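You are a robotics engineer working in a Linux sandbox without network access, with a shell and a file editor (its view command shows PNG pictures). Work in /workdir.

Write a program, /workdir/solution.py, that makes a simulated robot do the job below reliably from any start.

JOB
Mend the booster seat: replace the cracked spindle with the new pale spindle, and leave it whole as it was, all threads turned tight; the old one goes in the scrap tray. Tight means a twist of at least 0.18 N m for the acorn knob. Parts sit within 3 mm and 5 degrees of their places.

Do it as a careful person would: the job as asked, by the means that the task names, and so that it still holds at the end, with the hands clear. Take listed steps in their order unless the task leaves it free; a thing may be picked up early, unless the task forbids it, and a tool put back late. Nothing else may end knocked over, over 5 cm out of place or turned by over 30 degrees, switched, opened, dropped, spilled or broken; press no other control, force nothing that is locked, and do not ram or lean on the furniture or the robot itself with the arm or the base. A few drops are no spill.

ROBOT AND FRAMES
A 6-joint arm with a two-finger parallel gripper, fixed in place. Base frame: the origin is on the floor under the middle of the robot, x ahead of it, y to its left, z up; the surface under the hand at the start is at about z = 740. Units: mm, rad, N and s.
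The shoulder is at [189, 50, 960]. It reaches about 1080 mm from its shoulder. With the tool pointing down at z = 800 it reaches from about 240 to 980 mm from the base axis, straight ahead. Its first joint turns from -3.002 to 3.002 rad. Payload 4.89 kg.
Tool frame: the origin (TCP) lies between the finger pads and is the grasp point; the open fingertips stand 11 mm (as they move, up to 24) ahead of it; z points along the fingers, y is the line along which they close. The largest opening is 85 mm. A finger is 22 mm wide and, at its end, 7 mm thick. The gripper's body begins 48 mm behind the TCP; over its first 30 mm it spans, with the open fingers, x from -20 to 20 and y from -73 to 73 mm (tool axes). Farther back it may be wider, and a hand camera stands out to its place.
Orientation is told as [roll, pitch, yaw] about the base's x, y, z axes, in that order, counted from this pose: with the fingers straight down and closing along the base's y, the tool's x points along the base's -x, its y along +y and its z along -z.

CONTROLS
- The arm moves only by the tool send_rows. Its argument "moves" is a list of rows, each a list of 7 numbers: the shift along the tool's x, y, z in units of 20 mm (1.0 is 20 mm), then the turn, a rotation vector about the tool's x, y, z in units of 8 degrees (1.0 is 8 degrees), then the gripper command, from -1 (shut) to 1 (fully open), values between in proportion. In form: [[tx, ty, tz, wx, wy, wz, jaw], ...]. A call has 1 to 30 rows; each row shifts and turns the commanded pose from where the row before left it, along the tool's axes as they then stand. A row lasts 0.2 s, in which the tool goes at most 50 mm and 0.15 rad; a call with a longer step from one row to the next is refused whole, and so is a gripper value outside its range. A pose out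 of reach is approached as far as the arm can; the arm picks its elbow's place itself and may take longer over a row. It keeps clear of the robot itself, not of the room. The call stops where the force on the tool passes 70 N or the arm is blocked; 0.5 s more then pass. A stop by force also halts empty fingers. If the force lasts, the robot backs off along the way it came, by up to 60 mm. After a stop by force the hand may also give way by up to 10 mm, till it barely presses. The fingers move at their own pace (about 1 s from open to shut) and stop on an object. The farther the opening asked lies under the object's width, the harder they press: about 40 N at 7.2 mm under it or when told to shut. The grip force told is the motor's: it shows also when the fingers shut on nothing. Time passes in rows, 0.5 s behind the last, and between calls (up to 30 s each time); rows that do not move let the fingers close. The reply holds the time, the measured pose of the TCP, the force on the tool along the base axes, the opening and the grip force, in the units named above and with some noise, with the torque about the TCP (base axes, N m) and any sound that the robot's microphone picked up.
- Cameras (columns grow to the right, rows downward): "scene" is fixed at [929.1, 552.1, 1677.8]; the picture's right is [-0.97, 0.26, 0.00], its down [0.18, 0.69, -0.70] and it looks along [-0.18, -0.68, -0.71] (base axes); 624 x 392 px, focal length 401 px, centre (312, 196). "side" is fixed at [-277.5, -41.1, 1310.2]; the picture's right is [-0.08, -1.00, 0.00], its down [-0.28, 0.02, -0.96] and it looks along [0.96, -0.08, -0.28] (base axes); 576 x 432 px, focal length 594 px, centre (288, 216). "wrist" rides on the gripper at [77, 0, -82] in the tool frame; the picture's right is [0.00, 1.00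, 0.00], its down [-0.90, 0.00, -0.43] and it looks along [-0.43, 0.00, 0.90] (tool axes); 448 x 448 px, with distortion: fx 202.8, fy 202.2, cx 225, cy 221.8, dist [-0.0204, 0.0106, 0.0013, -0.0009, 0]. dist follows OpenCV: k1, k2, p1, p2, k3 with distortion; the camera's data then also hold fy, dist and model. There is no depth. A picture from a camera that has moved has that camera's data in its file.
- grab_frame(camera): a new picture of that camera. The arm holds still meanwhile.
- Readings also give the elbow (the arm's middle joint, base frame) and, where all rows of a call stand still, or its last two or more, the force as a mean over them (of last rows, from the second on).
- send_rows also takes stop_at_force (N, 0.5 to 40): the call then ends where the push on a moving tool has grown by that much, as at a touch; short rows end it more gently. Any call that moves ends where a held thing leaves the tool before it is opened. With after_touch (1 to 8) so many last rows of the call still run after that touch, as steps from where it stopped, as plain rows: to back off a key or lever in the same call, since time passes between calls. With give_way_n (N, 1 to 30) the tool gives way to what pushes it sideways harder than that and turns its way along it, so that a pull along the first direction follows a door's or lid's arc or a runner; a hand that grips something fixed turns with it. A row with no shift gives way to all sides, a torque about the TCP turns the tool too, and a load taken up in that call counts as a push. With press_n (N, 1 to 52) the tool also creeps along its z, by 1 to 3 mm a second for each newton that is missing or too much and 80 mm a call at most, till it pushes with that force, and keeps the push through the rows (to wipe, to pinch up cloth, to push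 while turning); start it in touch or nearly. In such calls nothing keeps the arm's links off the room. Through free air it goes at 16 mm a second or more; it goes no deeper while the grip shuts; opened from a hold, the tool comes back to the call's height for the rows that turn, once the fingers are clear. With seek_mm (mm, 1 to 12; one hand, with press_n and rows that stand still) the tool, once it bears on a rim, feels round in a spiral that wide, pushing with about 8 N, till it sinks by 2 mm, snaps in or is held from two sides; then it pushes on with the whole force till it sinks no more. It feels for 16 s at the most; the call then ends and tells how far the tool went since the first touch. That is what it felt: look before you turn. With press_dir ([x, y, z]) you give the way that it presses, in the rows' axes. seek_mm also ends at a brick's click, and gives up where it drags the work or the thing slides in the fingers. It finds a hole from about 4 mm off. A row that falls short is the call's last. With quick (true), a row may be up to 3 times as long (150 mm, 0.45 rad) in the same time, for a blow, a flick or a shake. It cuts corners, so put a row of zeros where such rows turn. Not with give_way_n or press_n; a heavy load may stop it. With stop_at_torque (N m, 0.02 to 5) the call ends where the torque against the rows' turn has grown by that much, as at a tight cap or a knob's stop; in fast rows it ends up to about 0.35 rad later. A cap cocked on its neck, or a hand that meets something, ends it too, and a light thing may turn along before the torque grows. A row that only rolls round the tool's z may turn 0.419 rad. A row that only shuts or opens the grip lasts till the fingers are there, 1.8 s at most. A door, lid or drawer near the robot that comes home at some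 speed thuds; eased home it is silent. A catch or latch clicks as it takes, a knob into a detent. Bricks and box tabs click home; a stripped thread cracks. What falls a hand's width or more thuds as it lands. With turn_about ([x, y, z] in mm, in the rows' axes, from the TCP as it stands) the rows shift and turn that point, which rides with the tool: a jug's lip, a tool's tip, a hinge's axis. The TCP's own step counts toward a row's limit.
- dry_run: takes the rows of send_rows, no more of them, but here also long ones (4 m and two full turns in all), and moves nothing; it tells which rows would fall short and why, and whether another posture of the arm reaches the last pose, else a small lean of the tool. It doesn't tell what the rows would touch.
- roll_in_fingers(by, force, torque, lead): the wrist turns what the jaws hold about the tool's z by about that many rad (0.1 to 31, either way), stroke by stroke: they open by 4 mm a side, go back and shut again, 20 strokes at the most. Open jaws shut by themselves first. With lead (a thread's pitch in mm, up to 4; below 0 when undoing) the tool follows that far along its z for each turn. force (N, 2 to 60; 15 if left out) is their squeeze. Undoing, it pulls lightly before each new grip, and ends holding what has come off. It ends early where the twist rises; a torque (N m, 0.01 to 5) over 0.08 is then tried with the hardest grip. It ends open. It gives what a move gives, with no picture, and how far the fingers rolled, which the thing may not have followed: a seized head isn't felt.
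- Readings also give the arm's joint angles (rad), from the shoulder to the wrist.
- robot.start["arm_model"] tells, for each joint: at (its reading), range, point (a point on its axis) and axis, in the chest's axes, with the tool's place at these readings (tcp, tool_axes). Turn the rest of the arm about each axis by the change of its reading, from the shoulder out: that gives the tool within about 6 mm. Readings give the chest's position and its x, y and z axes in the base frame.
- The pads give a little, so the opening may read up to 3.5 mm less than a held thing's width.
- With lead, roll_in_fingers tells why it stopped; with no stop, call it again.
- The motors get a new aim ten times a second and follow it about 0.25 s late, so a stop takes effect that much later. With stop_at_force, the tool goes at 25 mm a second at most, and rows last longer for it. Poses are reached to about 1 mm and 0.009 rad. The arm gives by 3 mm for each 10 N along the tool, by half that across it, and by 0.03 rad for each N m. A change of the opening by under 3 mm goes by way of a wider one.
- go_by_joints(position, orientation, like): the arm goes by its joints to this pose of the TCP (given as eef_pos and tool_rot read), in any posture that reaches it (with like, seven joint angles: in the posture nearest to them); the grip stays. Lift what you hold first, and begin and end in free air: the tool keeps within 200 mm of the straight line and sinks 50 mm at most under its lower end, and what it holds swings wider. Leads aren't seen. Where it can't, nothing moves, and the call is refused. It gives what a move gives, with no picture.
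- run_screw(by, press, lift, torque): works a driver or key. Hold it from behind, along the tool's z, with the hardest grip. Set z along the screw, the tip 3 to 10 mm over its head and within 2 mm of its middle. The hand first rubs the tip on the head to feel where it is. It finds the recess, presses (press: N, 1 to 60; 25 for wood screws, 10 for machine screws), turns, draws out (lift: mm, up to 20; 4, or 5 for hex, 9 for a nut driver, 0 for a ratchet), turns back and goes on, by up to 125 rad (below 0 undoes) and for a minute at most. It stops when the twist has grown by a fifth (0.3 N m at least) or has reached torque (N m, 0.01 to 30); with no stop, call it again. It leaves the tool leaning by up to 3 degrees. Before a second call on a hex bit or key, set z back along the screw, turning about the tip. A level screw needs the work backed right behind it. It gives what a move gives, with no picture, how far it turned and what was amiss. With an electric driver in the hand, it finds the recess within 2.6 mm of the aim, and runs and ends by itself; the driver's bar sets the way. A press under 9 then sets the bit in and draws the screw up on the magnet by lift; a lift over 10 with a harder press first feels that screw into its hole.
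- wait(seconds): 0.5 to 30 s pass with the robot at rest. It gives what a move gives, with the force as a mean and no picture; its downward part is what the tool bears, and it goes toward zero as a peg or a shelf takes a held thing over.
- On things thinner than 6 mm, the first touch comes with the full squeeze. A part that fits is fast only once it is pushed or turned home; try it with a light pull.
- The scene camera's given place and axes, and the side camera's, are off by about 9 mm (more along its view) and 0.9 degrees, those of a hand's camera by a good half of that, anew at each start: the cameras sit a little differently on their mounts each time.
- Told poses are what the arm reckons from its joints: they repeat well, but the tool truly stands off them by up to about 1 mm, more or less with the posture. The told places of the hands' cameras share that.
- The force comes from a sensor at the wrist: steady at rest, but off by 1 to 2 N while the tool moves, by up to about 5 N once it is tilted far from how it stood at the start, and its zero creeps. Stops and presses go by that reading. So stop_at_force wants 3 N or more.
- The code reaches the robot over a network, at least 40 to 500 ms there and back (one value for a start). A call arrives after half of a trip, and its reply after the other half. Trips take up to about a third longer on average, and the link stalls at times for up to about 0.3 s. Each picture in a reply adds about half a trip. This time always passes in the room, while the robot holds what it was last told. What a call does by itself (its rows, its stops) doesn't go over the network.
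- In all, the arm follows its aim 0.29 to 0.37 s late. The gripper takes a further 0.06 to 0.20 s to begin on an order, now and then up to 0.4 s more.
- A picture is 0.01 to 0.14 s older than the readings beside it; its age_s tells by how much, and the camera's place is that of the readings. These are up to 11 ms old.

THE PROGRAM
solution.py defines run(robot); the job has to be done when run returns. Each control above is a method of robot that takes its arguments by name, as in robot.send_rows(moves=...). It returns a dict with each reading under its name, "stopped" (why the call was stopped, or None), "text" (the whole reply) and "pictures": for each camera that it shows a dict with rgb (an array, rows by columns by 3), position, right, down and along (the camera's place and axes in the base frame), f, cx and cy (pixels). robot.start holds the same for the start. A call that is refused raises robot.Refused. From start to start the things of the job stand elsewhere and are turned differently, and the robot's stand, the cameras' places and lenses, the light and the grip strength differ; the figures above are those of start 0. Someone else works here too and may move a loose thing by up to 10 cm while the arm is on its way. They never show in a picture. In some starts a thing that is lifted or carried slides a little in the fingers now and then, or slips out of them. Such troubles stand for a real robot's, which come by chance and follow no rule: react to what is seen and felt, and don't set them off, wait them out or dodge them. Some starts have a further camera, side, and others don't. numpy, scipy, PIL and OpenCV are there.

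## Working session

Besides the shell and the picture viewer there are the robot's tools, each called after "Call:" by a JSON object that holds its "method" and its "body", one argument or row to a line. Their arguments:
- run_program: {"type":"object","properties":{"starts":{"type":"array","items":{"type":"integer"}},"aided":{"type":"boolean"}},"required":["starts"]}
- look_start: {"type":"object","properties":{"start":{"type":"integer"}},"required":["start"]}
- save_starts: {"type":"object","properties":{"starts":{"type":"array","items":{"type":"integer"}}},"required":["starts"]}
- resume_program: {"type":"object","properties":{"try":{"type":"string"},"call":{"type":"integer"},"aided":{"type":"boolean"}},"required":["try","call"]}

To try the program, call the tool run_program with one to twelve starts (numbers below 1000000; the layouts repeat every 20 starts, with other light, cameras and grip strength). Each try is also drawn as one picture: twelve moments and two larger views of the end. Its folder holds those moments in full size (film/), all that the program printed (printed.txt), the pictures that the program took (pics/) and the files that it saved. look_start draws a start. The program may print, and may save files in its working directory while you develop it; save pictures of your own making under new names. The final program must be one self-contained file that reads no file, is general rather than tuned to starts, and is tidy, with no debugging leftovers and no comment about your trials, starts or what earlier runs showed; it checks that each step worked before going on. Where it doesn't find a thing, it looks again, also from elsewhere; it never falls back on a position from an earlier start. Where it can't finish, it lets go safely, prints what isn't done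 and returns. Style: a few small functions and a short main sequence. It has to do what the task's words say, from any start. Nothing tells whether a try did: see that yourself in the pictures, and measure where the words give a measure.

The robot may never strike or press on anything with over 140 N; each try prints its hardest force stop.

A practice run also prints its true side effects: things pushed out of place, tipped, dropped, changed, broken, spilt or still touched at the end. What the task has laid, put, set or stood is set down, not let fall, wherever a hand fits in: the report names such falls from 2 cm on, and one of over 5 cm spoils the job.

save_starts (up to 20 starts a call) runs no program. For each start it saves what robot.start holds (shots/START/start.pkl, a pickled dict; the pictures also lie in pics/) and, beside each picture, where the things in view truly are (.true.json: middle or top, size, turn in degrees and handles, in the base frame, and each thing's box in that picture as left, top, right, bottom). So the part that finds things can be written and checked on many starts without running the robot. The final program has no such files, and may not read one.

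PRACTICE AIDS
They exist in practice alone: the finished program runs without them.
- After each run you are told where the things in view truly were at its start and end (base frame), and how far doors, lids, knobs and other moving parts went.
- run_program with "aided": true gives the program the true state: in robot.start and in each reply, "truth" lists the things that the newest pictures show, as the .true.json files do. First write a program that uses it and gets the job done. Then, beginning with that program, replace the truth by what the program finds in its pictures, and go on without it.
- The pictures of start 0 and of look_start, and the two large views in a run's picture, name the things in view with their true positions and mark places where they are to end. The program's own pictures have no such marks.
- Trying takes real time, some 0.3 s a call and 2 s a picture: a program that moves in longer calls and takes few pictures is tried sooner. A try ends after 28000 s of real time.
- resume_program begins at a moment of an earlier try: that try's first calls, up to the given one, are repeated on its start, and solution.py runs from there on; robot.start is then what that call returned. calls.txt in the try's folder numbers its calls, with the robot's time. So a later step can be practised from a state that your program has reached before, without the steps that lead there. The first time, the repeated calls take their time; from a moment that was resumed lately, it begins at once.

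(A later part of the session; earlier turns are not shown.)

```bash
cd /workdir; sed -n 400,800p dev/prog.py
```

```text
        pose = shift(*-5 * pose[:2, 3] / norm(pose[:2, 3])) @ pose
    return pose


def arm_spheres(pose, opening):
    """Centres and radii of spheres that cover the hand, its camera and the wrist."""
    y = opening / 2
    finger = [(0, y + 2, 12, 11), (0, y + 4, -5, 13), (0, y + 10, -28, 19), (0, 28 + y / 2, -60, 22)]
    body = [(77, 0, -90, 25), (-48, 0, -88, 28)] + [(0, 0, z, 42) for z in range(-95, -280, -30)]
    local = np.array(finger + [(x, -y, z, r) for x, y, z, r in finger] + body)
    centre, second, first, shoulder = wrist_points(pose)
    elbow = (first + shoulder) / 2 + [0, 0, 200]
    links = np.concatenate([np.linspace(a, a + (b - a) * part, 5) for a, b, part in
                            ((centre, second, 1.3), (second, first, 1.25), (first, elbow, 0.5))])
    return np.r_[apply(pose, local[:, :3]), links], np.r_[local[:, 3], np.full(len(links), 44)]


class Arm:
    """Moves the tool, always starting from where it is measured to be."""

    def __init__(self, robot):
        self.robot = robot
        self.reading = robot.start
        self.opening = min(85.0, self.width)

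    @property
    def pose(self):
        pose = shift(*self.reading["eef_pos"])
        pose[:3, :3] = Rotation.from_euler("xyz", self.reading["tool_rot"]).as_matrix()
        return pose @ turn(y=180)

    @property
    def width(self):
        return self.reading["width"]

    @property
    def roll(self):
        """The last joint's angle."""
        return np.degrees(self.reading["joint angles"][-1])

    def send(self, steps, **options):
        """Send steps (shift and turn in the tool's axes), one a row; returns whether something stopped them."""
        rows = [[*map(float, np.divide(step, [20, 20, 20, 8, 8, 8])), self.opening / 42.5 - 1] for step in steps]
        for first in range(0, len(rows), 30):
            self.reading = self.robot.send_rows(moves=rows[first:first + 30], **options)
            if self.reading["stopped"]:
                return True
        return False

    def steps_to(self, target):
        """Steps along the straight line to the target, turning the way that keeps the last joint in its range."""
        start = self.pose
        (lean, yaw), (end_lean, end_yaw) = lean_and_yaw(start), lean_and_yaw(target)
        base = np.degrees(self.reading["joint angles"][0])
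        yaw = nearest_turn(yaw, base - self.roll)
        end_yaw = nearest_turn(end_yaw, base + bearing(target[:2, 3]) - bearing(start[:2, 3]))
        count = int(max(norm((target - start)[:3, 3]) / 40, (norm(end_lean - lean) + abs(end_yaw - yaw)) / 8)) + 1
        way = np.linspace(np.r_[start[:3, 3], lean, yaw], np.r_[target[:3, 3], end_lean, end_yaw], count + 1)
        poses = [nudge(point[:6]) @ turn(z=point[6]) @ turn(y=180) for point in way]
        return [as_six(inv(before) @ after) for before, after in zip(poses, poses[1:])]

    def move(self, target):
        """Go to the target through free air."""
        require(in_reach(target), "a place is out of reach")
        for _ in range(2):
            require(not self.send(self.steps_to(target) + [np.zeros(6)]), self.reading["stopped"])
            if norm((target - self.pose)[:3, 3]) < 4:
                return
        raise Setback("the arm did not get to its place")

    def settle(self, target):
        """Come exactly to the target, in short steps along the tool's z."""
        for gap in (5, 2, 0):
            self.move(target @ shift(z=-gap))

    def feel(self, target, force=4):
        """Go gently towards the target; returns whether something stopped the hand."""
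        return self.send(self.steps_to(target), stop_at_force=force)

    def spin(self, angle, advance=0.0, **options):
        """Roll about the tool's z (clockwise, seen from behind), advancing along it."""
        count = int(abs(angle) / 23.5) + 1
        return self.send([np.array([0, 0, advance, 0, 0, angle]) / count] * count, **options)

    def grip(self, opening):
        self.opening = opening
        self.send([np.zeros(6)])


# ---------------------------------------------------------------- what is where

class Thing:
    """A thing's shape and pose. The pose follows its holder: the seat, the arm or nothing."""

    def __init__(self, name, shape, colour, thickness=0.0, home=None):
        self.name, self.shape, self.colour, self.thickness, self.home = name, shape, colour, thickness, home
        self.holder = self.offset = None

    @property
    def pose(self):
        return self.offset if self.holder is None else self.holder.pose @ self.offset

    def put(self, pose, holder=None):
        self.holder, self.offset = holder, pose if holder is None else inv(holder.pose) @ pose


class Bench:
    """The arm and what is known of the things on the bench."""

    def __init__(self, robot):
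        self.robot, self.arm = robot, Arm(robot)
        self.mount = np.zeros(6)
        self.overviews = []
        self.seat = Thing("seat", SEAT, red)
        self.rail = Thing("rail", RAIL, red, 22, shift(z=RAIL_BOTTOM))
        self.knobs = [Thing(f"{side} knob", KNOB, red, 28, shift(x, 0, KNOB_BOTTOM))
                      for side, x in zip(("right", "left"), POSTS)]
        self.spindles = [Thing("spindle", SPINDLE, red, 12, shift(x, 0, SOCKET_FLOOR)) for x in SOCKETS]
        self.cracked = None
        self.new = Thing("new spindle", SPINDLE, ochre, 12)
        self.stand = Thing("stand", STAND, bare_wood)
        self.tray = Thing("tray", TRAY, grey)
        parts = [self.rail] + self.knobs + self.spindles
        for part in parts:
            part.holder, part.offset = self.seat, part.home
        self.things = [self.seat, self.new, self.stand, self.tray] + parts

    @property
    def held(self):
        return next((thing for thing in self.things if thing.holder is self.arm), None)

    def assembly(self, thing):
        """The thing's shape with all that is mounted on it, in its own frame."""
        return thing.shape + [solid for part in self.things if part.holder is thing
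                              for solid in moved(part.offset, part.shape)]

    def standing(self, but=None):
        """The things on the bench whose place is known."""
        return [thing for thing in self.things if thing.offset is not None and thing.holder is not self.arm
                and (but is None or but not in (thing, thing.holder))]

    def others(self, but=None):
        return [solid for thing in self.standing(but) for solid in moved(thing.pose, thing.shape)]

    def obstacles(self, but=None):
        return np.concatenate([apply(thing.pose, surface(thing.shape, 1500 if thing is self.seat else 200)[0])
                               for thing in self.standing(but)])

    def clearance(self, poses, opening, but=None):
        """For each tool pose, the room that hand and wrist have from the things and the bench."""
        tree = cKDTree(self.obstacles(but))
        spheres = [arm_spheres(pose, opening) for pose in poses]
        return np.array([np.r_[tree.query(centres)[0] - radii, (centres[:, 2] - radii - BENCH)[radii > 20]].min()
                         if in_reach(pose) else -99 for pose, (centres, radii) in zip(poses, spheres)])

    def hang(self, pose):
        """How far the hand and its load reach below the TCP in this pose."""
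        centres, radii = arm_spheres(pose, self.arm.opening)
        load = moved(pose @ self.held.offset, self.held.shape) if self.held else []
        return pose[2, 3] - min([(centres[:, 2] - radii).min()] + [solid[..., 2].min() for solid in load])

    def travel(self, target):
        """Go to the target over the top of whatever stands near the way."""
        start = self.arm.pose
        points = self.obstacles()
        near = cKDTree(np.linspace(start[:2, 3], target[:2, 3], 20)).query(points[:, :2])[0] < 170
        height = points[near, 2].max(initial=BENCH + 50) + max(self.hang(start), self.hang(target)) + 15
        for pose in (start, target):
            if pose[2, 3] < height - 8:
                self.arm.move(pulled_in(shift(z=height - pose[2, 3]) @ pose))
                self.check_hold()
        self.arm.move(target)
        self.check_hold()

    def check_hold(self):
        thing = self.held
        if thing and self.arm.width < thing.thickness - 6:
            thing.put(thing.pose)
            raise Setback(f"the {thing.name} is not in the fingers")

    def look(self, pose=None):
        """A picture of the hand camera, from this pose if one is given. It also tracks a slide of the held thing."""
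        if pose is not None:
            self.travel(pulled_in(pose))
        picture = self.robot.grab_frame(camera="wrist")["pictures"]["wrist"]
        view = View(picture, self.mount, moved(self.arm.pose, hand_shape(self.arm.width)))
        thing = self.held
        if thing:
            slide, share = fit(moved(thing.offset, thing.shape), self.arm.pose, [view], (2, 0, 3, 0, 3, 0),
                               reaches=(12, 6, 3, 2))
            note("hold", thing, share, slide @ thing.offset, [view])
            view.blind += moved(thing.pose, thing.shape)
        return view

    def track_seat(self, views):
        """Correct the seat's pose from these views."""
        shape, others = self.assembly(self.seat), self.others(self.seat)
        pose, share = fit(shape, self.seat.pose, views, (8, 8, 0, 0, 0, 3), others)
        note("seat", self.seat, share, pose, views)
        require(share > 0.5, "the seat is not where it was")
        self.seat.put(pose)

    def find(self, thing, views, rests, centre, radius, slack):
        """Search for a loose thing and fit it; returns whether it was found."""
        others = self.others(thing)
        pose, score = search(thing.shape, thing.colour, views, rests, centre, radius, others, step=3)
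        pose, share = fit(thing.shape, pose, views, slack, others)
        note(f"find {score:.2f}", thing, share, pose, views)
        if score > 0.25 and share > 0.45:
            thing.put(pose)
            return True
        return False

    def facing(self, place):
        """A frame on the bench under this place, turned like the seat."""
        return shift(*place[:2], BENCH) @ turn(z=bearing(self.seat.pose[:2, 0]))


def note(*args):
    pass


# ---------------------------------------------------------------- looking round

def upright(height, yaws=(0,)):
    return [shift(z=height) @ turn(z=yaw) for yaw in yaws]


def search_seat(bench, view, centre, radius, yaws, step):
    eye = view.pose[:3, 3] - [*centre[:2], 0]
    return search(bench.assembly(bench.seat), red, [view], upright(BENCH, yaws), centre, radius, step=step, eye=eye)[0]


def measure_seat(bench):
    """Find the seat, and from five views of it also how the hand camera sits on its mount."""
    seat, shape = bench.seat, bench.assembly(bench.seat)
    scene = View(bench.robot.grab_frame(camera="scene")["pictures"]["scene"])
    seat.put(search_seat(bench, scene, (550, 0), 700, range(0, 360, 10), 8))
    bench.arm.grip(85)
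    views = [bench.look(seat.pose @ hand(0, -110, 380))]
    yaws = bearing(seat.pose[:2, 0]) + np.arange(-42, 43, 6)
    seat.put(search_seat(bench, views[0], seat.pose[:2, 3], 160, yaws, 5))
    mount_slack = (5, 5, 8, 0.7, 0.7, 0.7)
    pose, share = fit(shape, seat.pose, views, (20, 20, 0, 0, 0, 5), (), (14, 10, 6, 3), mount_slack)
    note("first", seat, share, pose, views)
    require(share > 0.55, "the seat was not found")
    seat.put(pose)
    for place in (hand(-30, -10, 320, -90), hand(0, -90, 295, 0, 35), hand(30, -10, 320, 90), hand(60, 30, 320, 145)):
        views.append(bench.look(seat.pose @ place))
    pose, share = fit(shape, seat.pose, views, (20, 20, 2, 0, 0, 5), (), (10, 6, 4, 2.5, 2), mount_slack)
    note("survey", seat, share, pose, views)
    require(share > 0.6, "the views of the seat do not agree")
    seat.put(pose)
    return views[0], views[2]


def crack_score(spindle, view):
    """How much paler than the rest of the spindle its palest streaks are."""
    line = [(x, 0, z) for z in range(25, 120) for x in (-1.5, 0, 1.5)]
    green = view.colours(view.project(apply(spindle.pose, line)))[:, 1]
    return np.percentile(green, 93) / np.median(green)


def find_tray(bench, views, centre, radius):
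    yaws = bearing(bench.seat.pose[:2, 0]) + np.arange(-90, 90, 6)
    return bench.find(bench.tray, views, upright(BENCH, yaws), centre, radius, (8, 8, 0, 0, 0, 4))


def find_new_spindle(bench, views, centre, radius):
    bench.stand.offset = None
    found = bench.find(bench.new, views, upright(BENCH + STAND_FLOOR), centre, radius, (8, 8, 0, 0, 0, 0))
    if found:
        bench.stand.put(bench.new.pose)
    return found


def survey(bench):
    seat = bench.seat
    overview, front = measure_seat(bench)
    scores = [crack_score(spindle, front) for spindle in bench.spindles]
    require(max(scores) > 1.3 * sorted(scores)[-2], "no spindle shows a crack")
    bench.cracked = bench.spindles[np.argmax(scores)]
    bench.cracked.name, bench.new.home = "cracked spindle", bench.cracked.home
    bench.overviews = [overview] + [bench.look(seat.pose @ hand(x, y, 380)) for x, y in ((200, -130), (370, -110))]
    require(find_tray(bench, bench.overviews, seat.pose[:2, 3], 520), "the tray was not found")
    require(find_new_spindle(bench, bench.overviews, seat.pose[:2, 3], 520), "the new spindle was not found")


def free_spot(bench, thing, yaws, length):
    """A pose for the held thing on bare bench, near the seat and the robot, with room for the hand."""
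    seat, step = bench.seat, 10
    grid, known = level_grid(seat.pose[:3, 3], 60, step), bench.others()
    views = bench.overviews
    bare = plan_view(views, [view.evidence(bare_wood, known) for view in views], grid, BENCH)
    room = step * cv2.distanceTransform(np.uint8(cv2.GaussianBlur(bare, (0, 0), 1) > 0.55), cv2.DIST_L2, 5)
    room = np.minimum(room, cKDTree(bench.obstacles()[:, :2]).query(grid)[0])
    cost = norm(grid - apply(seat.pose, [0, -80, 0])[:2], axis=2) + 0.5 * norm(grid, axis=2)
    spots = []
    for yaw in yaws:
        frame = bench.facing((0, 0)) @ turn(z=yaw)
        along = np.rint(np.linspace(-0.5, 0.5, 7)[:, None] * length * frame[:2, 0] / step).astype(int)
        least = np.min([np.roll(room, cells, (0, 1)) for cells in along], 0)
        fits = (least > 60) & (norm(grid, axis=2) > 400)
        spots += zip((cost - 2 * np.minimum(least, 100))[fits], [shift(*place) @ frame for place in grid[fits]])
    for _, spot in sorted(spots, key=lambda entry: entry[0])[:400]:
        tool = spot @ inv(thing.offset)
        if bench.clearance([tool, shift(z=120) @ tool], 50).min() > 20:
            return spot
    raise Setback(f"there is no room for the {thing.name}")


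# ---------------------------------------------------------------- handling parts

KNOB_GRASP = hand(z=32)
RAIL_GRASP = hand(z=44, yaw=90)
TOP_GRASP = hand(z=135)
SIDE_GRASP = hand(z=115, pitch=60) @ shift(z=-11)


def grasp(bench, thing, tool, offset, opening, approach):
    """Bring the open hand to the tool pose and shut it on the thing, which then lies at offset in the hand."""
    arm = bench.arm
    arm.grip(opening)
    bench.travel(tool @ shift(z=-approach))
    arm.move(tool @ shift(z=3 - approach))
    if arm.feel(tool, 5):
        arm.move(tool @ shift(z=-approach))
        raise Setback(f"the fingers met something on the way to the {thing.name}")
    arm.grip(0)
    if abs(arm.width - thing.thickness) > 4:
        arm.grip(opening)
        arm.move(tool @ shift(z=-approach))
        raise Setback(f"the fingers did not shut on the {thing.name}")
    x, _, z = (inv(arm.pose) @ tool)[:3, 3]
    thing.put(arm.pose @ shift(x, 0, z) @ offset, arm)


def lift(bench, height, force=8):
    """Draw the held thing straight up; returns whether it came."""
    stuck = bench.arm.feel(shift(z=height) @ bench.arm.pose, force)
    bench.check_hold()
    return not stuck


def lower(bench, goal, gap, force=4):
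    """Lower the held thing onto the goal pose from gap above it; returns how high above it the thing stopped."""
    thing = bench.held
    tool = goal @ inv(thing.offset)
    for height in (gap + 5, gap + 2, gap):
        bench.arm.move(shift(z=height) @ tool)
    bench.arm.feel(shift(z=-10) @ tool, force)
    bench.check_hold()
    note("lowered", thing, (thing.pose - goal)[2, 3], thing.pose, [])
    return (thing.pose - goal)[2, 3]


def release(bench, pose, holder, opening, retreat):
    """Let go of the held thing, which rests at the pose, and draw the hand back."""
    arm = bench.arm
    bench.held.put(pose, holder)
    arm.grip(opening)
    arm.move(arm.pose @ shift(z=-retreat))


def park(bench, thing):
    """Stand the held thing on the bench."""
    spot = free_spot(bench, thing, (0, -45, -90), 240) if thing is bench.rail else free_spot(bench, thing, (0,), 0)
    bench.travel(shift(z=30) @ spot @ inv(thing.offset))
    bench.look()
    require(abs(lower(bench, spot, 12)) < 9, f"the {thing.name} did not come down on the bench")
    release(bench, spot, None, thing.thickness + 20, 50)


def pick_up(bench, thing, grasp_pose):
    """Take a part that was stood on the bench, after looking where it is now."""
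    bench.arm.grip(60)
    view = bench.look(thing.pose @ grasp_pose @ shift(-40, 0, -110))
    if thing is bench.rail:
        rests, slack = upright(BENCH, bearing(thing.pose[:2, 0]) + np.arange(-88, 90, 4)), (6, 6, 0, 0, 0, 3)
    else:
        rests, slack = upright(BENCH, [bearing(thing.pose[:2, 0])]), (6, 6, 0, 0, 0, 0)
    require(bench.find(thing, [view], rests, thing.pose[:2, 3], 130, slack), f"the {thing.name} was not found")
    grasp(bench, thing, thing.pose @ grasp_pose, inv(grasp_pose), thing.thickness + 20, 32)


def regrip_knob(bench, knob, height, roll, opening):
    """Open, turn the wrist back to this angle, centre it on the post at this height above the knob's place, shut."""
    arm = bench.arm
    arm.grip(38)
    arm.spin(roll - arm.roll)
    place = bench.seat.pose @ shift(z=height) @ knob.home @ KNOB_GRASP
    tool = shift(*place[:3, 3]) @ turn(z=lean_and_yaw(arm.pose)[1]) @ turn(y=180)
    miss = as_six(inv(arm.pose) @ tool)
    if norm(miss[:3]) > 0.8 or norm(miss[3:]) > 0.6:
        arm.send([miss])
    arm.grip(opening)
    require(abs(arm.width - knob.thickness) < 4, f"the fingers did not shut on the {knob.name}")


def unscrew(bench, knob):
    arm = bench.arm
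```

```bash
cd /workdir; cat dev/rec.py dev/go.sh dev/show.py dev/tools.py; cat solution.py
```

```text
"""Development harness: records calls, replays an earlier try, compares estimates with the truth."""
import pickle,json,os,sys,time,traceback,zlib
import numpy as np,cv2
import prog
from prog import *
np.set_printoptions(precision=1,suppress=True,linewidth=170)
class End(BaseException): pass
class Rec:
    def __init__(s,robot,replay=None,upto=0,stop=None,out='log.pkl'):
        s.robot=robot; s.old=replay or []; s.upto=upto; s.stop=stop; s.n=0; s.truth=[]; s.f=open(out,'wb') if out else None
        s.start=s.old[0][2] if s.old else robot.start; s.save('start',{},s.start); s.t0=time.time(); s.time=0
        s.Refused=getattr(robot,'Refused',ValueError)
    def save(s,name,k,r):
        if s.f: pickle.dump((name,k,r),s.f); s.f.flush()
    def __getattr__(s,name):
        def call(**k):
            if s.stop and s.n>=s.stop: raise End
            s.n+=1
            if s.n<=s.upto:
                if s.old[s.n][0]!=name: print('REPLAY MISMATCH at',s.n,name,s.old[s.n][0]); raise End
                r=s.old[s.n][2]
            elif s.robot is None: raise End
            else: r=getattr(s.robot,name)(**k)
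            s.save(name,k,r); s.time=r.get('time_s',s.time)
            if r.get('truth') and r.get('pictures'): s.truth=r['truth']
            if s.n>s.upto or s.robot is None:
                extra=[l for l in r['text'].split('\n') if any(w in l for w in ('reach','leant','hardest','sound','hear','thud','click','crack','left the','slid','slip'))and not l.startswith(('truth','{','['))]
                if (r.get('stopped') and not any(w in r['stopped'] for w in('changed by as much',))) or extra: print(' #',s.n,name,(r.get('stopped') or '')[:90],[e[:110] for e in extra if not e.startswith('stopped')],r.get('fingers rolled',''))
            return r
        return call
def load(run):
    out=[]
    with open(f'/workdir/runs/{run}/log.pkl','rb') as f:
        try:
            while True: out.append(pickle.load(f))
        except EOFError: return out
CEN={'knob':('acorn',17.5),'rail':('comb rail',25),'spindle':('spindle',75.5),'tray':('scrap',4),'seat':('booster',0)}
def make_note(rec,hook=None):
    def note(tag,thing,share,pose,views,*more):
        key=[k for k in CEN if k in thing.name]; err=''
        if key and rec.truth and views:
            name,h=CEN[key[0]]; c=apply(pose,[0,-79 if key[0]=='seat' else 0,120.5 if key[0]=='seat' else h])
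            ts=[t for t in rec.truth if name in t['name'] and 'stand' not in t['name']]
            if ts:
                t=min(ts,key=lambda t:norm(np.array(t.get('centre',t.get('top')))-c)); e=c-t.get('centre',t.get('top'))
                err=f"err {turn(z=135)[:3,:3]@e} tilt {t.get('tilt')}"
                if key[0] in('rail','seat','tray'): err+=' dyaw %.1f'%((bearing(pose[:2,0])-t['yaw']+90)%180-90)
        if tag=='hold': more=(as_six(inv(thing.holder.pose)@pose@inv(thing.offset))[[0,2,4]],)
        if rec.n>=rec.upto or rec.robot is None: print(rec.n,'%.0fs'%rec.time,tag,thing.name,'%.2f'%share,err,*more)
        if hook: hook(rec,tag,thing,share,pose,views)
    return note
def main(robot,run=None,upto=0,stop=None,hook=None,out='log.pkl'):
    rec=Rec(robot,load(run) if run else None,upto,stop,out); prog.note=make_note(rec,hook)
    try: prog.run(rec)
    except End: pass
    except Exception: traceback.print_exc(file=sys.stdout)
    print('calls',rec.n,'real %.0f'%(time.time()-rec.t0))
#!/bin/bash
# go.sh [run upto [stop]] : write the development wrapper
if [ -z "$1" ]; then A=""; else A=",'$1',$2,${3:-None}"; fi
cat > /workdir/solution.py <<E
import sys; sys.path.insert(0,'/workdir/dev')
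import rec
def run(robot): rec.main(robot$A)
E
# show.py run cols scale call... : replay offline and draw the fits noted at these calls
import sys,rec,tools,prog,io,contextlib
from tools import *
run,cols,sc=sys.argv[1],int(sys.argv[2]),float(sys.argv[3]); calls=[int(a) for a in sys.argv[4:]]; ims=[]
B=[]; init=prog.Bench.__init__
def keep(s,r): init(s,r); B.append(s)
prog.Bench.__init__=keep
def hook(r,tag,thing,share,pose,views):
    if r.n in calls:
        for v in views:
            shape=B[0].assembly(thing) if thing.name=='seat' else thing.shape
            im=draw(v,moved(pose,shape),sc,B[0].others(thing),gam=.8); cv2.putText(im,f'{r.n} {tag} {thing.name} {share:.2f}',(4,16),0,.55,(255,255,0),2); ims.append(im)
L=rec.load(run)
buf=io.StringIO()
with contextlib.redirect_stdout(buf if calls else sys.stdout): rec.main(None,run,len(L)-1,max(calls) if calls else None,hook,None)
if calls:
    print('\n'.join(l for l in buf.getvalue().split('\n') if l.split(' ')[0] in map(str,calls) or 'MISM' in l or 'Error' in l)); sheet(ims,cols)
import pickle,json,glob,sys,time
import numpy as np,cv2
np.set_printoptions(precision=2,suppress=True,linewidth=180)
import prog as V
from prog import *
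six=as_six
def tool(r):
    T=shift(*r['eef_pos']); T[:3,:3]=Rotation.from_euler('xyz',r['tool_rot']).as_matrix()@np.diag([-1.,1,-1]); return T
def loadviews(run,mount):
    log=pickle.load(open(f'/workdir/runs/{run}/log.pkl','rb'))
    return [View(g['pictures']['wrist'],mount,moved(tool(r),hand_shape(r['width']))) for r,g in log if 'wrist' in g['pictures']],[g.get('truth') for r,g in log if 'wrist' in g['pictures']]
def truth(n): return {t['name']:t for f in glob.glob(f'/workdir/shots/{n%20}/pics/*.true.json') for t in json.load(open(f))['things']}
def chair_true(n):
    T=json.load(open(f'/workdir/shots/{n%20}/pics/000_scene.true.json'))['things']
    c=np.mean([t['centre'][:2] for t in T if t['name'] in('dark spindle','cracked spindle','comb rail','acorn knob')],0)
    return shift(*c,740)@turn(z=-135)
def chair_shape(sockets=SOCKETS,rail=True,knobs=POSTS):
    s=list(V.SEAT)
    for x in sockets: s+=moved(shift(x,0,SOCKET_FLOOR),V.SPINDLE)
    if rail: s+=moved(shift(z=RAIL_BOTTOM),V.RAIL)
    for x in knobs: s+=moved(shift(x,0,KNOB_BOTTOM),V.KNOB)
    return s
def draw(view,shape,s=2,others=(),hand=True,gam=1):
    im=cv2.resize((255*(view.rgb[:,:,::-1]/255)**gam).astype(np.uint8),None,fx=s,fy=s,interpolation=cv2.INTER_CUBIC)
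    def dot(p,c): cv2.circle(im,tuple(np.round(((p+.5)*s-.5)*8).astype(int)),7,c,-1,cv2.LINE_AA,3)
    if hand and view.blind:
        p,_=outline(view.blind,view.pose[:3,3],.015)
        for q in view.project(p[~hidden(p+(view.pose[:3,3]-p)*.01,view.pose[:3,3],view.blind)]):
            if abs(q).max()<2000: dot(q,(255,0,255))
    if len(shape):
        p,n=visible_outline(view,shape,others)
        if len(p):
            px=view.project(p); o,c=edge_offsets(view,px,n,2)
            for q,oo,cc in zip(px,o,c): dot(q,(0,255,0) if abs(oo)<.8 and cc>4 else (255,128,0))
    return im
def sheet(ims,cols,name='m'):
    ims=list(ims); H=max(i.shape[0] for i in ims);W=max(i.shape[1] for i in ims)
    ims=[cv2.copyMakeBorder(i,0,H-i.shape[0],0,W-i.shape[1],0) for i in ims]
    while len(ims)%cols: ims.append(np.zeros_like(ims[0]))
    cv2.imwrite(f'/workdir/v/{name}.png',np.vstack([np.hstack(ims[r:r+cols]) for r in range(0,len(ims),cols)]))
MS=(5,5,8,.7,.7,.7)
def calibrated(n):
    m=np.zeros(6); vs,tr=loadviews(f'012_start{n}',m); T=chair_true(n)
    T,q=fit(chair_shape(),T,vs[:1],(20,20,0,0,0,5),reaches=(10,6,3),mount_slack=MS)
    T,q=fit(chair_shape(),T,vs[:5],(20,20,2,0,0,5),reaches=(10,6,4,2.5,2),mount_slack=MS)
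    return vs,T,m,q
import sys; sys.path.insert(0,'/workdir/dev')
import rec
def run(robot): rec.main(robot)
```

```bash
cd /workdir; sed -n 798,1100p dev/prog.py; wc -l dev/prog.py
```

```text
def unscrew(bench, knob):
    arm = bench.arm
    arm.grip(38)
    bench.track_seat([bench.look(knob.pose @ hand(0, 20, 80))])
    tool = knob.pose @ KNOB_GRASP
    bench.travel(shift(z=29) @ tool)
    arm.move(shift(z=26) @ tool)
    if arm.feel(tool, 5):
        arm.move(shift(z=29) @ tool)
        raise Setback(f"the fingers met something on the way to the {knob.name}")
    for stroke in range(16):
        height = min(stroke * STROKE_LEAD, THREAD_LENGTH)
        regrip_knob(bench, knob, height, STROKE / 2, 0 if stroke in (0, 7) or stroke > 7 else 23)
        arm.spin(-STROKE, -STROKE_LEAD)
        if (stroke + 1) * STROKE_LEAD > THREAD_LENGTH:
            knob.put(arm.pose @ inv(KNOB_GRASP), arm)
            if lift(bench, 12, 4):
                arm.spin(-arm.roll, -6)
                return
            knob.put(bench.seat.pose @ knob.home, bench.seat)
    raise Setback(f"the {knob.name} does not come off")


def take_off_knob(bench, knob):
    if knob.holder is bench.seat:
        unscrew(bench, knob)
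    if bench.held is knob:
        park(bench, knob)


def take_off_rail(bench, rail):
    if rail.holder is bench.seat:
        bench.arm.grip(60)
        bench.track_seat([bench.look(bench.seat.pose @ hand(0, -10, 310, 90))])
        grasp(bench, rail, rail.pose @ RAIL_GRASP, inv(RAIL_GRASP), 45, 35)
        require(lift(bench, 50), "the rail does not lift off")
    if bench.held is rail:
        park(bench, rail)


def scrap(bench, spindle):
    """Pull the cracked spindle and lay it in the tray."""
    arm, seat, tray = bench.arm, bench.seat, bench.tray
    if spindle.holder is seat:
        arm.grip(60)
        view = bench.look(seat.pose @ hand(-120, -70, 320))
        require(find_tray(bench, [view], tray.pose[:2, 3], 130), "the tray was not found")
        bench.track_seat([view, bench.look(spindle.pose @ shift(y=-70) @ SIDE_GRASP)])
        tool = spindle.pose @ SIDE_GRASP
        arm.grip(28)
        arm.move(tool @ shift(z=-30))
        require(not arm.feel(tool, 5), "the fingers met something on the way to the cracked spindle")
        arm.grip(0)
        require(abs(arm.width - spindle.thickness) < 4, "the fingers did not shut on the cracked spindle")
        spindle.put(arm.pose @ inv(SIDE_GRASP), arm)
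        require(lift(bench, 28), "the cracked spindle does not come out")
        arm.move(seat.pose @ shift(y=-70) @ inv(seat.pose) @ arm.pose)
    tools = []
    for yaw in (-90, 90):
        for lean in (-30, -15, 0, 15, 30):
            tool = tray.pose @ turn(x=lean) @ hand(yaw=yaw, pitch=-20)
            middle = apply(tool @ spindle.offset, [0, 0, SPINDLE_LENGTH / 2])
            tools.append(shift(*apply(tray.pose, [0, -lean / 4, TRAY_FLOOR + 20]) - middle) @ tool)
    room = np.minimum(bench.clearance(tools, 24, tray), bench.clearance([shift(z=100) @ tool for tool in tools], 24))
    note("room", tray, 0, tray.pose, [], room)
    tool = tools[np.argmax(room)]
    bench.travel(shift(z=40) @ tool)
    arm.feel(shift(z=-25) @ tool, 3)
    bench.check_hold()
    release(bench, spindle.pose, None, 24, 60)


def fetch_new_spindle(bench, spindle):
    bench.arm.grip(60)
    frame = bench.facing(spindle.pose[:3, 3])
    views = [bench.look(frame @ hand(x, -70, 310)) for x in (-90, 110)]
    require(find_new_spindle(bench, views, frame[:2, 3], 130), "the new spindle was not found")
    tools = [bench.facing(spindle.pose[:3, 3]) @ shift(z=STAND_FLOOR) @ turn(z=yaw) @ TOP_GRASP
             for yaw in (0, 45, -45, 90, -90, 135)]
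    tool = tools[np.argmax(np.minimum(bench.clearance(tools, 32, spindle), 30))]
    grasp(bench, spindle, tool, inv(TOP_GRASP), 32, 45)
    require(lift(bench, 22), "the new spindle does not come out of its stand")


def insert_spindle(bench, spindle):
    seat = bench.seat
    if bench.held is not spindle:
        fetch_new_spindle(bench, spindle)
    bench.travel(seat.pose @ shift(0, -60, 40) @ spindle.home @ inv(spindle.offset))
    bench.arm.move(seat.pose @ shift(z=32) @ spindle.home @ inv(spindle.offset))
    bench.track_seat([bench.look()])
    goal = seat.pose @ spindle.home
    if lower(bench, goal, 20) > 6:
        lift(bench, 20)
        raise Setback("the new spindle missed its socket")
    release(bench, goal, seat, 26, 50)


def put_on_rail(bench, rail):
    seat = bench.seat
    if bench.held is not rail:
        pick_up(bench, rail, RAIL_GRASP)
    bench.track_seat([bench.look(seat.pose @ shift(0, -45, 62) @ rail.home @ inv(rail.offset))])
    goal = seat.pose @ rail.home
    bench.arm.move(shift(z=58) @ goal @ inv(rail.offset))
    if lower(bench, goal, 46, 6) > 4:
        bench.arm.feel(shift(z=55) @ goal @ inv(rail.offset), 10)
        raise Setback("the rail did not go down on the posts")
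    release(bench, goal, seat, 45, 50)


def screw_on(bench, knob):
    arm, seat = bench.arm, bench.seat
    if bench.held is not knob:
        pick_up(bench, knob, KNOB_GRASP)
    bench.travel(seat.pose @ shift(z=24) @ knob.home @ inv(knob.offset))
    views = [bench.look()]
    spin = -STROKE / 2 - arm.roll
    arm.spin(spin)
    bench.track_seat(views + [bench.look()])
    if lower(bench, seat.pose @ knob.home @ turn(z=-spin), STUD_LENGTH + 4, 3) > THREAD_LENGTH + 3:
        lift(bench, 10)
        raise Setback(f"the {knob.name} missed its stud")
    knob.put(seat.pose @ knob.home, seat)
    for stroke in range(6):
        if stroke:
            regrip_knob(bench, knob, THREAD_LENGTH - stroke * STROKE_LEAD, -STROKE / 2, 23)
        if arm.spin(STROKE, press_n=3, stop_at_torque=0.25):
            break
    regrip_knob(bench, knob, 0, 0, 23)
    for _ in range(3):
        arm.reading = bench.robot.roll_in_fingers(by=15, force=15, torque=TIGHT, lead=1)
        if arm.reading["stopped"] and arm.reading["fingers rolled"] < 0.2:
            break
    arm.opening = 42
    arm.move(arm.pose @ shift(z=-30))


def inspect(bench):
    seat = bench.seat
    bench.arm.grip(85)
    views = [bench.look(seat.pose @ hand(x, -110, 300, 0, 35)) for x in (60, -60)]
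    bench.track_seat(views)
    for part in bench.things:
        if part.holder is seat:
            slack = (0, 0, 0, 2, 2, 0) if part.shape is SPINDLE else (0, 0, 4, 0, 0, 0)
            pose, share = fit(part.shape, part.pose, views, slack, bench.others(part))
            note("inspect", part, share, pose, views, as_six(inv(part.pose) @ pose))


def attempt(bench, step, *parts):
    for _ in range(TRIES):
        try:
            step(bench, *parts)
            return
        except Setback as setback:
            print(f"{step.__name__}: {setback}")
    raise SystemExit


def run(robot):
    bench = Bench(robot)
    try:
        attempt(bench, survey)
        for knob in bench.knobs:
            attempt(bench, take_off_knob, knob)
        attempt(bench, take_off_rail, bench.rail)
        attempt(bench, scrap, bench.cracked)
        attempt(bench, insert_spindle, bench.new)
        attempt(bench, put_on_rail, bench.rail)
        for knob in reversed(bench.knobs):
            attempt(bench, screw_on, knob)
        attempt(bench, inspect)
    except SystemExit:
        print("gave up")
973 dev/prog.py
```

```bash
cd /workdir/dev; python3 show.py 019_start1 1 1 | cut -c1-200; ls ../runs/019_start1 ../runs/019_start1/film; cat ../runs/019_start1/*.txt | head -5 | cut -c1-300
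```

```text
4 4s first seat 0.96 err [ 3.29 -0.55  0.5 ] tilt 0 dyaw -0.1
12 19s survey seat 0.91 err [-0.53 -0.47  0.49] tilt 0 dyaw 0.0
16 27s find 0.63 tray 0.84 err [-2.35 -1.63  0.  ] tilt None dyaw 0.2
16 27s find 0.67 new spindle 0.83 err [-0.54 -2.23  0.5 ] tilt 0
19 33s seat seat 0.86 err [-0.64 -0.12  0.49] tilt 0 dyaw 0.1
66 133s hold right knob 0.90 err [-0.35 -1.31  1.67] tilt 1 [ 1.34 -1.26  2.23]
70 138s lowered right knob 0.10 
76 148s seat seat 0.87 err [-0.33 -0.07  0.49] tilt 0 dyaw 0.0
122 249s hold left knob 1.00 err [-0.53 -1.96  1.3 ] tilt 0 [ 1.53 -0.61  1.69]
126 254s lowered left knob 0.80 
132 264s seat seat 0.86 err [-0.36 -0.25  0.49] tilt 0 dyaw 0.3
142 282s hold rail 0.93 err [-0.73 -0.32 -0.08] tilt 1 dyaw 0.2 [-0.41  0.47 -0.42]
146 287s lowered rail -0.01 
152 297s find 0.73 tray 0.64 err [-2.1   3.06  0.  ] tilt None dyaw -0.1
155 302s seat seat 0.91 err [-0.44 -0.82  0.49] tilt 0 dyaw 0.4
161 312s room tray 0.00  [ 13.99 -10.14   8.32  34.46  28.38 -99.   -99.    75.58  64.27  48.72]
173 338s find 0.68 new spindle 0.89 err [-0.11 -1.78  0.5 ] tilt 0
185 358s hold new spindle 0.62 err [-0.15 -1.08 -0.45] tilt 1 [-0.88  0.79 -0.87]
185 358s seat seat 0.83 err [-0.57 -0.37  0.49] tilt 0 dyaw 0.4
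189 363s lowered new spindle 14.03 
insert_spindle: the new spindle missed its socket
195 371s hold new spindle 0.60 err [ 0.19 -0.28 -1.07] tilt 1 [-1.01  0.69 -0.46]
195 371s seat seat 0.81 err [-0.65 -0.4   0.49] tilt 0 dyaw 0.4
199 377s lowered new spindle 0.02 
206 388s find 0.76 rail 0.63 err [-24.7   22.96   0.  ] tilt 0 dyaw 0.5
215 402s hold rail 0.45 err [-31.94  -1.04   2.12] tilt 2 dyaw 0.3 [ 2.   -0.02  1.15]
215 402s seat seat 0.74 err [-0.42 -1.02  0.49] tilt 0 dyaw 0.4
220 410s lowered rail 11.21 
put_on_rail: the rail did not go down on the posts
223 414s hold rail 0.36 err [-35.56  -0.01   8.86] tilt 16 dyaw 0.2 [ -7.14 -18.65  12.32]
223 414s seat seat 0.57 err [-0.5  -0.69  0.49] tilt 0 dyaw 0.5
228 422s lowered rail 11.21 
put_on_rail: the rail did not go down on the posts
231 426s hold rail 0.37 err [-33.98  -0.     6.74] tilt 17 dyaw 0.2 [ -5.93 -16.6   12.97]
231 426s seat seat 0.55 err [-0.19 -0.85  0.49] tilt 0 dyaw 0.5
236 434s lowered rail 10.81 
put_on_rail: the rail did not go down on the posts
239 438s hold rail 0.37 err [-34.85  -0.25   7.82] tilt 16 dyaw -0.3 [ -6.83 -18.12  12.04]
239 438s seat seat 0.55 err [-0.17 -0.7   0.49] tilt 0 dyaw 0.5
244 446s lowered rail 10.71 
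put_on_rail: the rail did not go down on the posts
247 450s hold rail 0.39 err [-35.34  -0.86   7.97] tilt 17 dyaw 0.2 [ -6.91 -18.63  11.45]
247 450s seat seat 0.53 err [-0.28 -1.    0.49] tilt 0 dyaw 0.5
252 458s lowered rail 10.62 
put_on_rail: the rail did not go down on the posts
gave up
calls 253 real 5
../runs/019_start1:
calls.txt
film
film.png
log.pkl
pics
printed.txt
solution.py

../runs/019_start1/film:
00_0s.png
01_25s.png
02_47s.png
03_70s.png
04_91s.png
05_119s.png
06_158s.png
07_201s.png
08_253s.png
09_314s.png
10_388s.png
11_461s.png
1 0.1 s grab_frame
2 1.6 s send_rows
3 3.9 s send_rows
4 4.0 s grab_frame
5 7.8 s send_rows
```

```bash
cd /workdir/dev; python3 show.py 019_start1 3 1.3 185 206 215 66 142 173
```

```text
66 133s hold right knob 0.90 err [-0.35 -1.31  1.67] tilt 1 [ 1.34 -1.26  2.23]
142 282s hold rail 0.93 err [-0.73 -0.32 -0.08] tilt 1 dyaw 0.2 [-0.41  0.47 -0.42]
173 338s find 0.68 new spindle 0.89 err [-0.11 -1.78  0.5 ] tilt 0
185 358s hold new spindle 0.62 err [-0.15 -1.08 -0.45] tilt 1 [-0.88  0.79 -0.87]
185 358s seat seat 0.83 err [-0.57 -0.37  0.49] tilt 0 dyaw 0.4
206 388s find 0.76 rail 0.63 err [-24.7   22.96   0.  ] tilt 0 dyaw 0.5
215 402s hold rail 0.45 err [-31.94  -1.04   2.12] tilt 2 dyaw 0.3 [ 2.   -0.02  1.15]
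215 402s seat seat 0.74 err [-0.42 -1.02  0.49] tilt 0 dyaw 0.4
```

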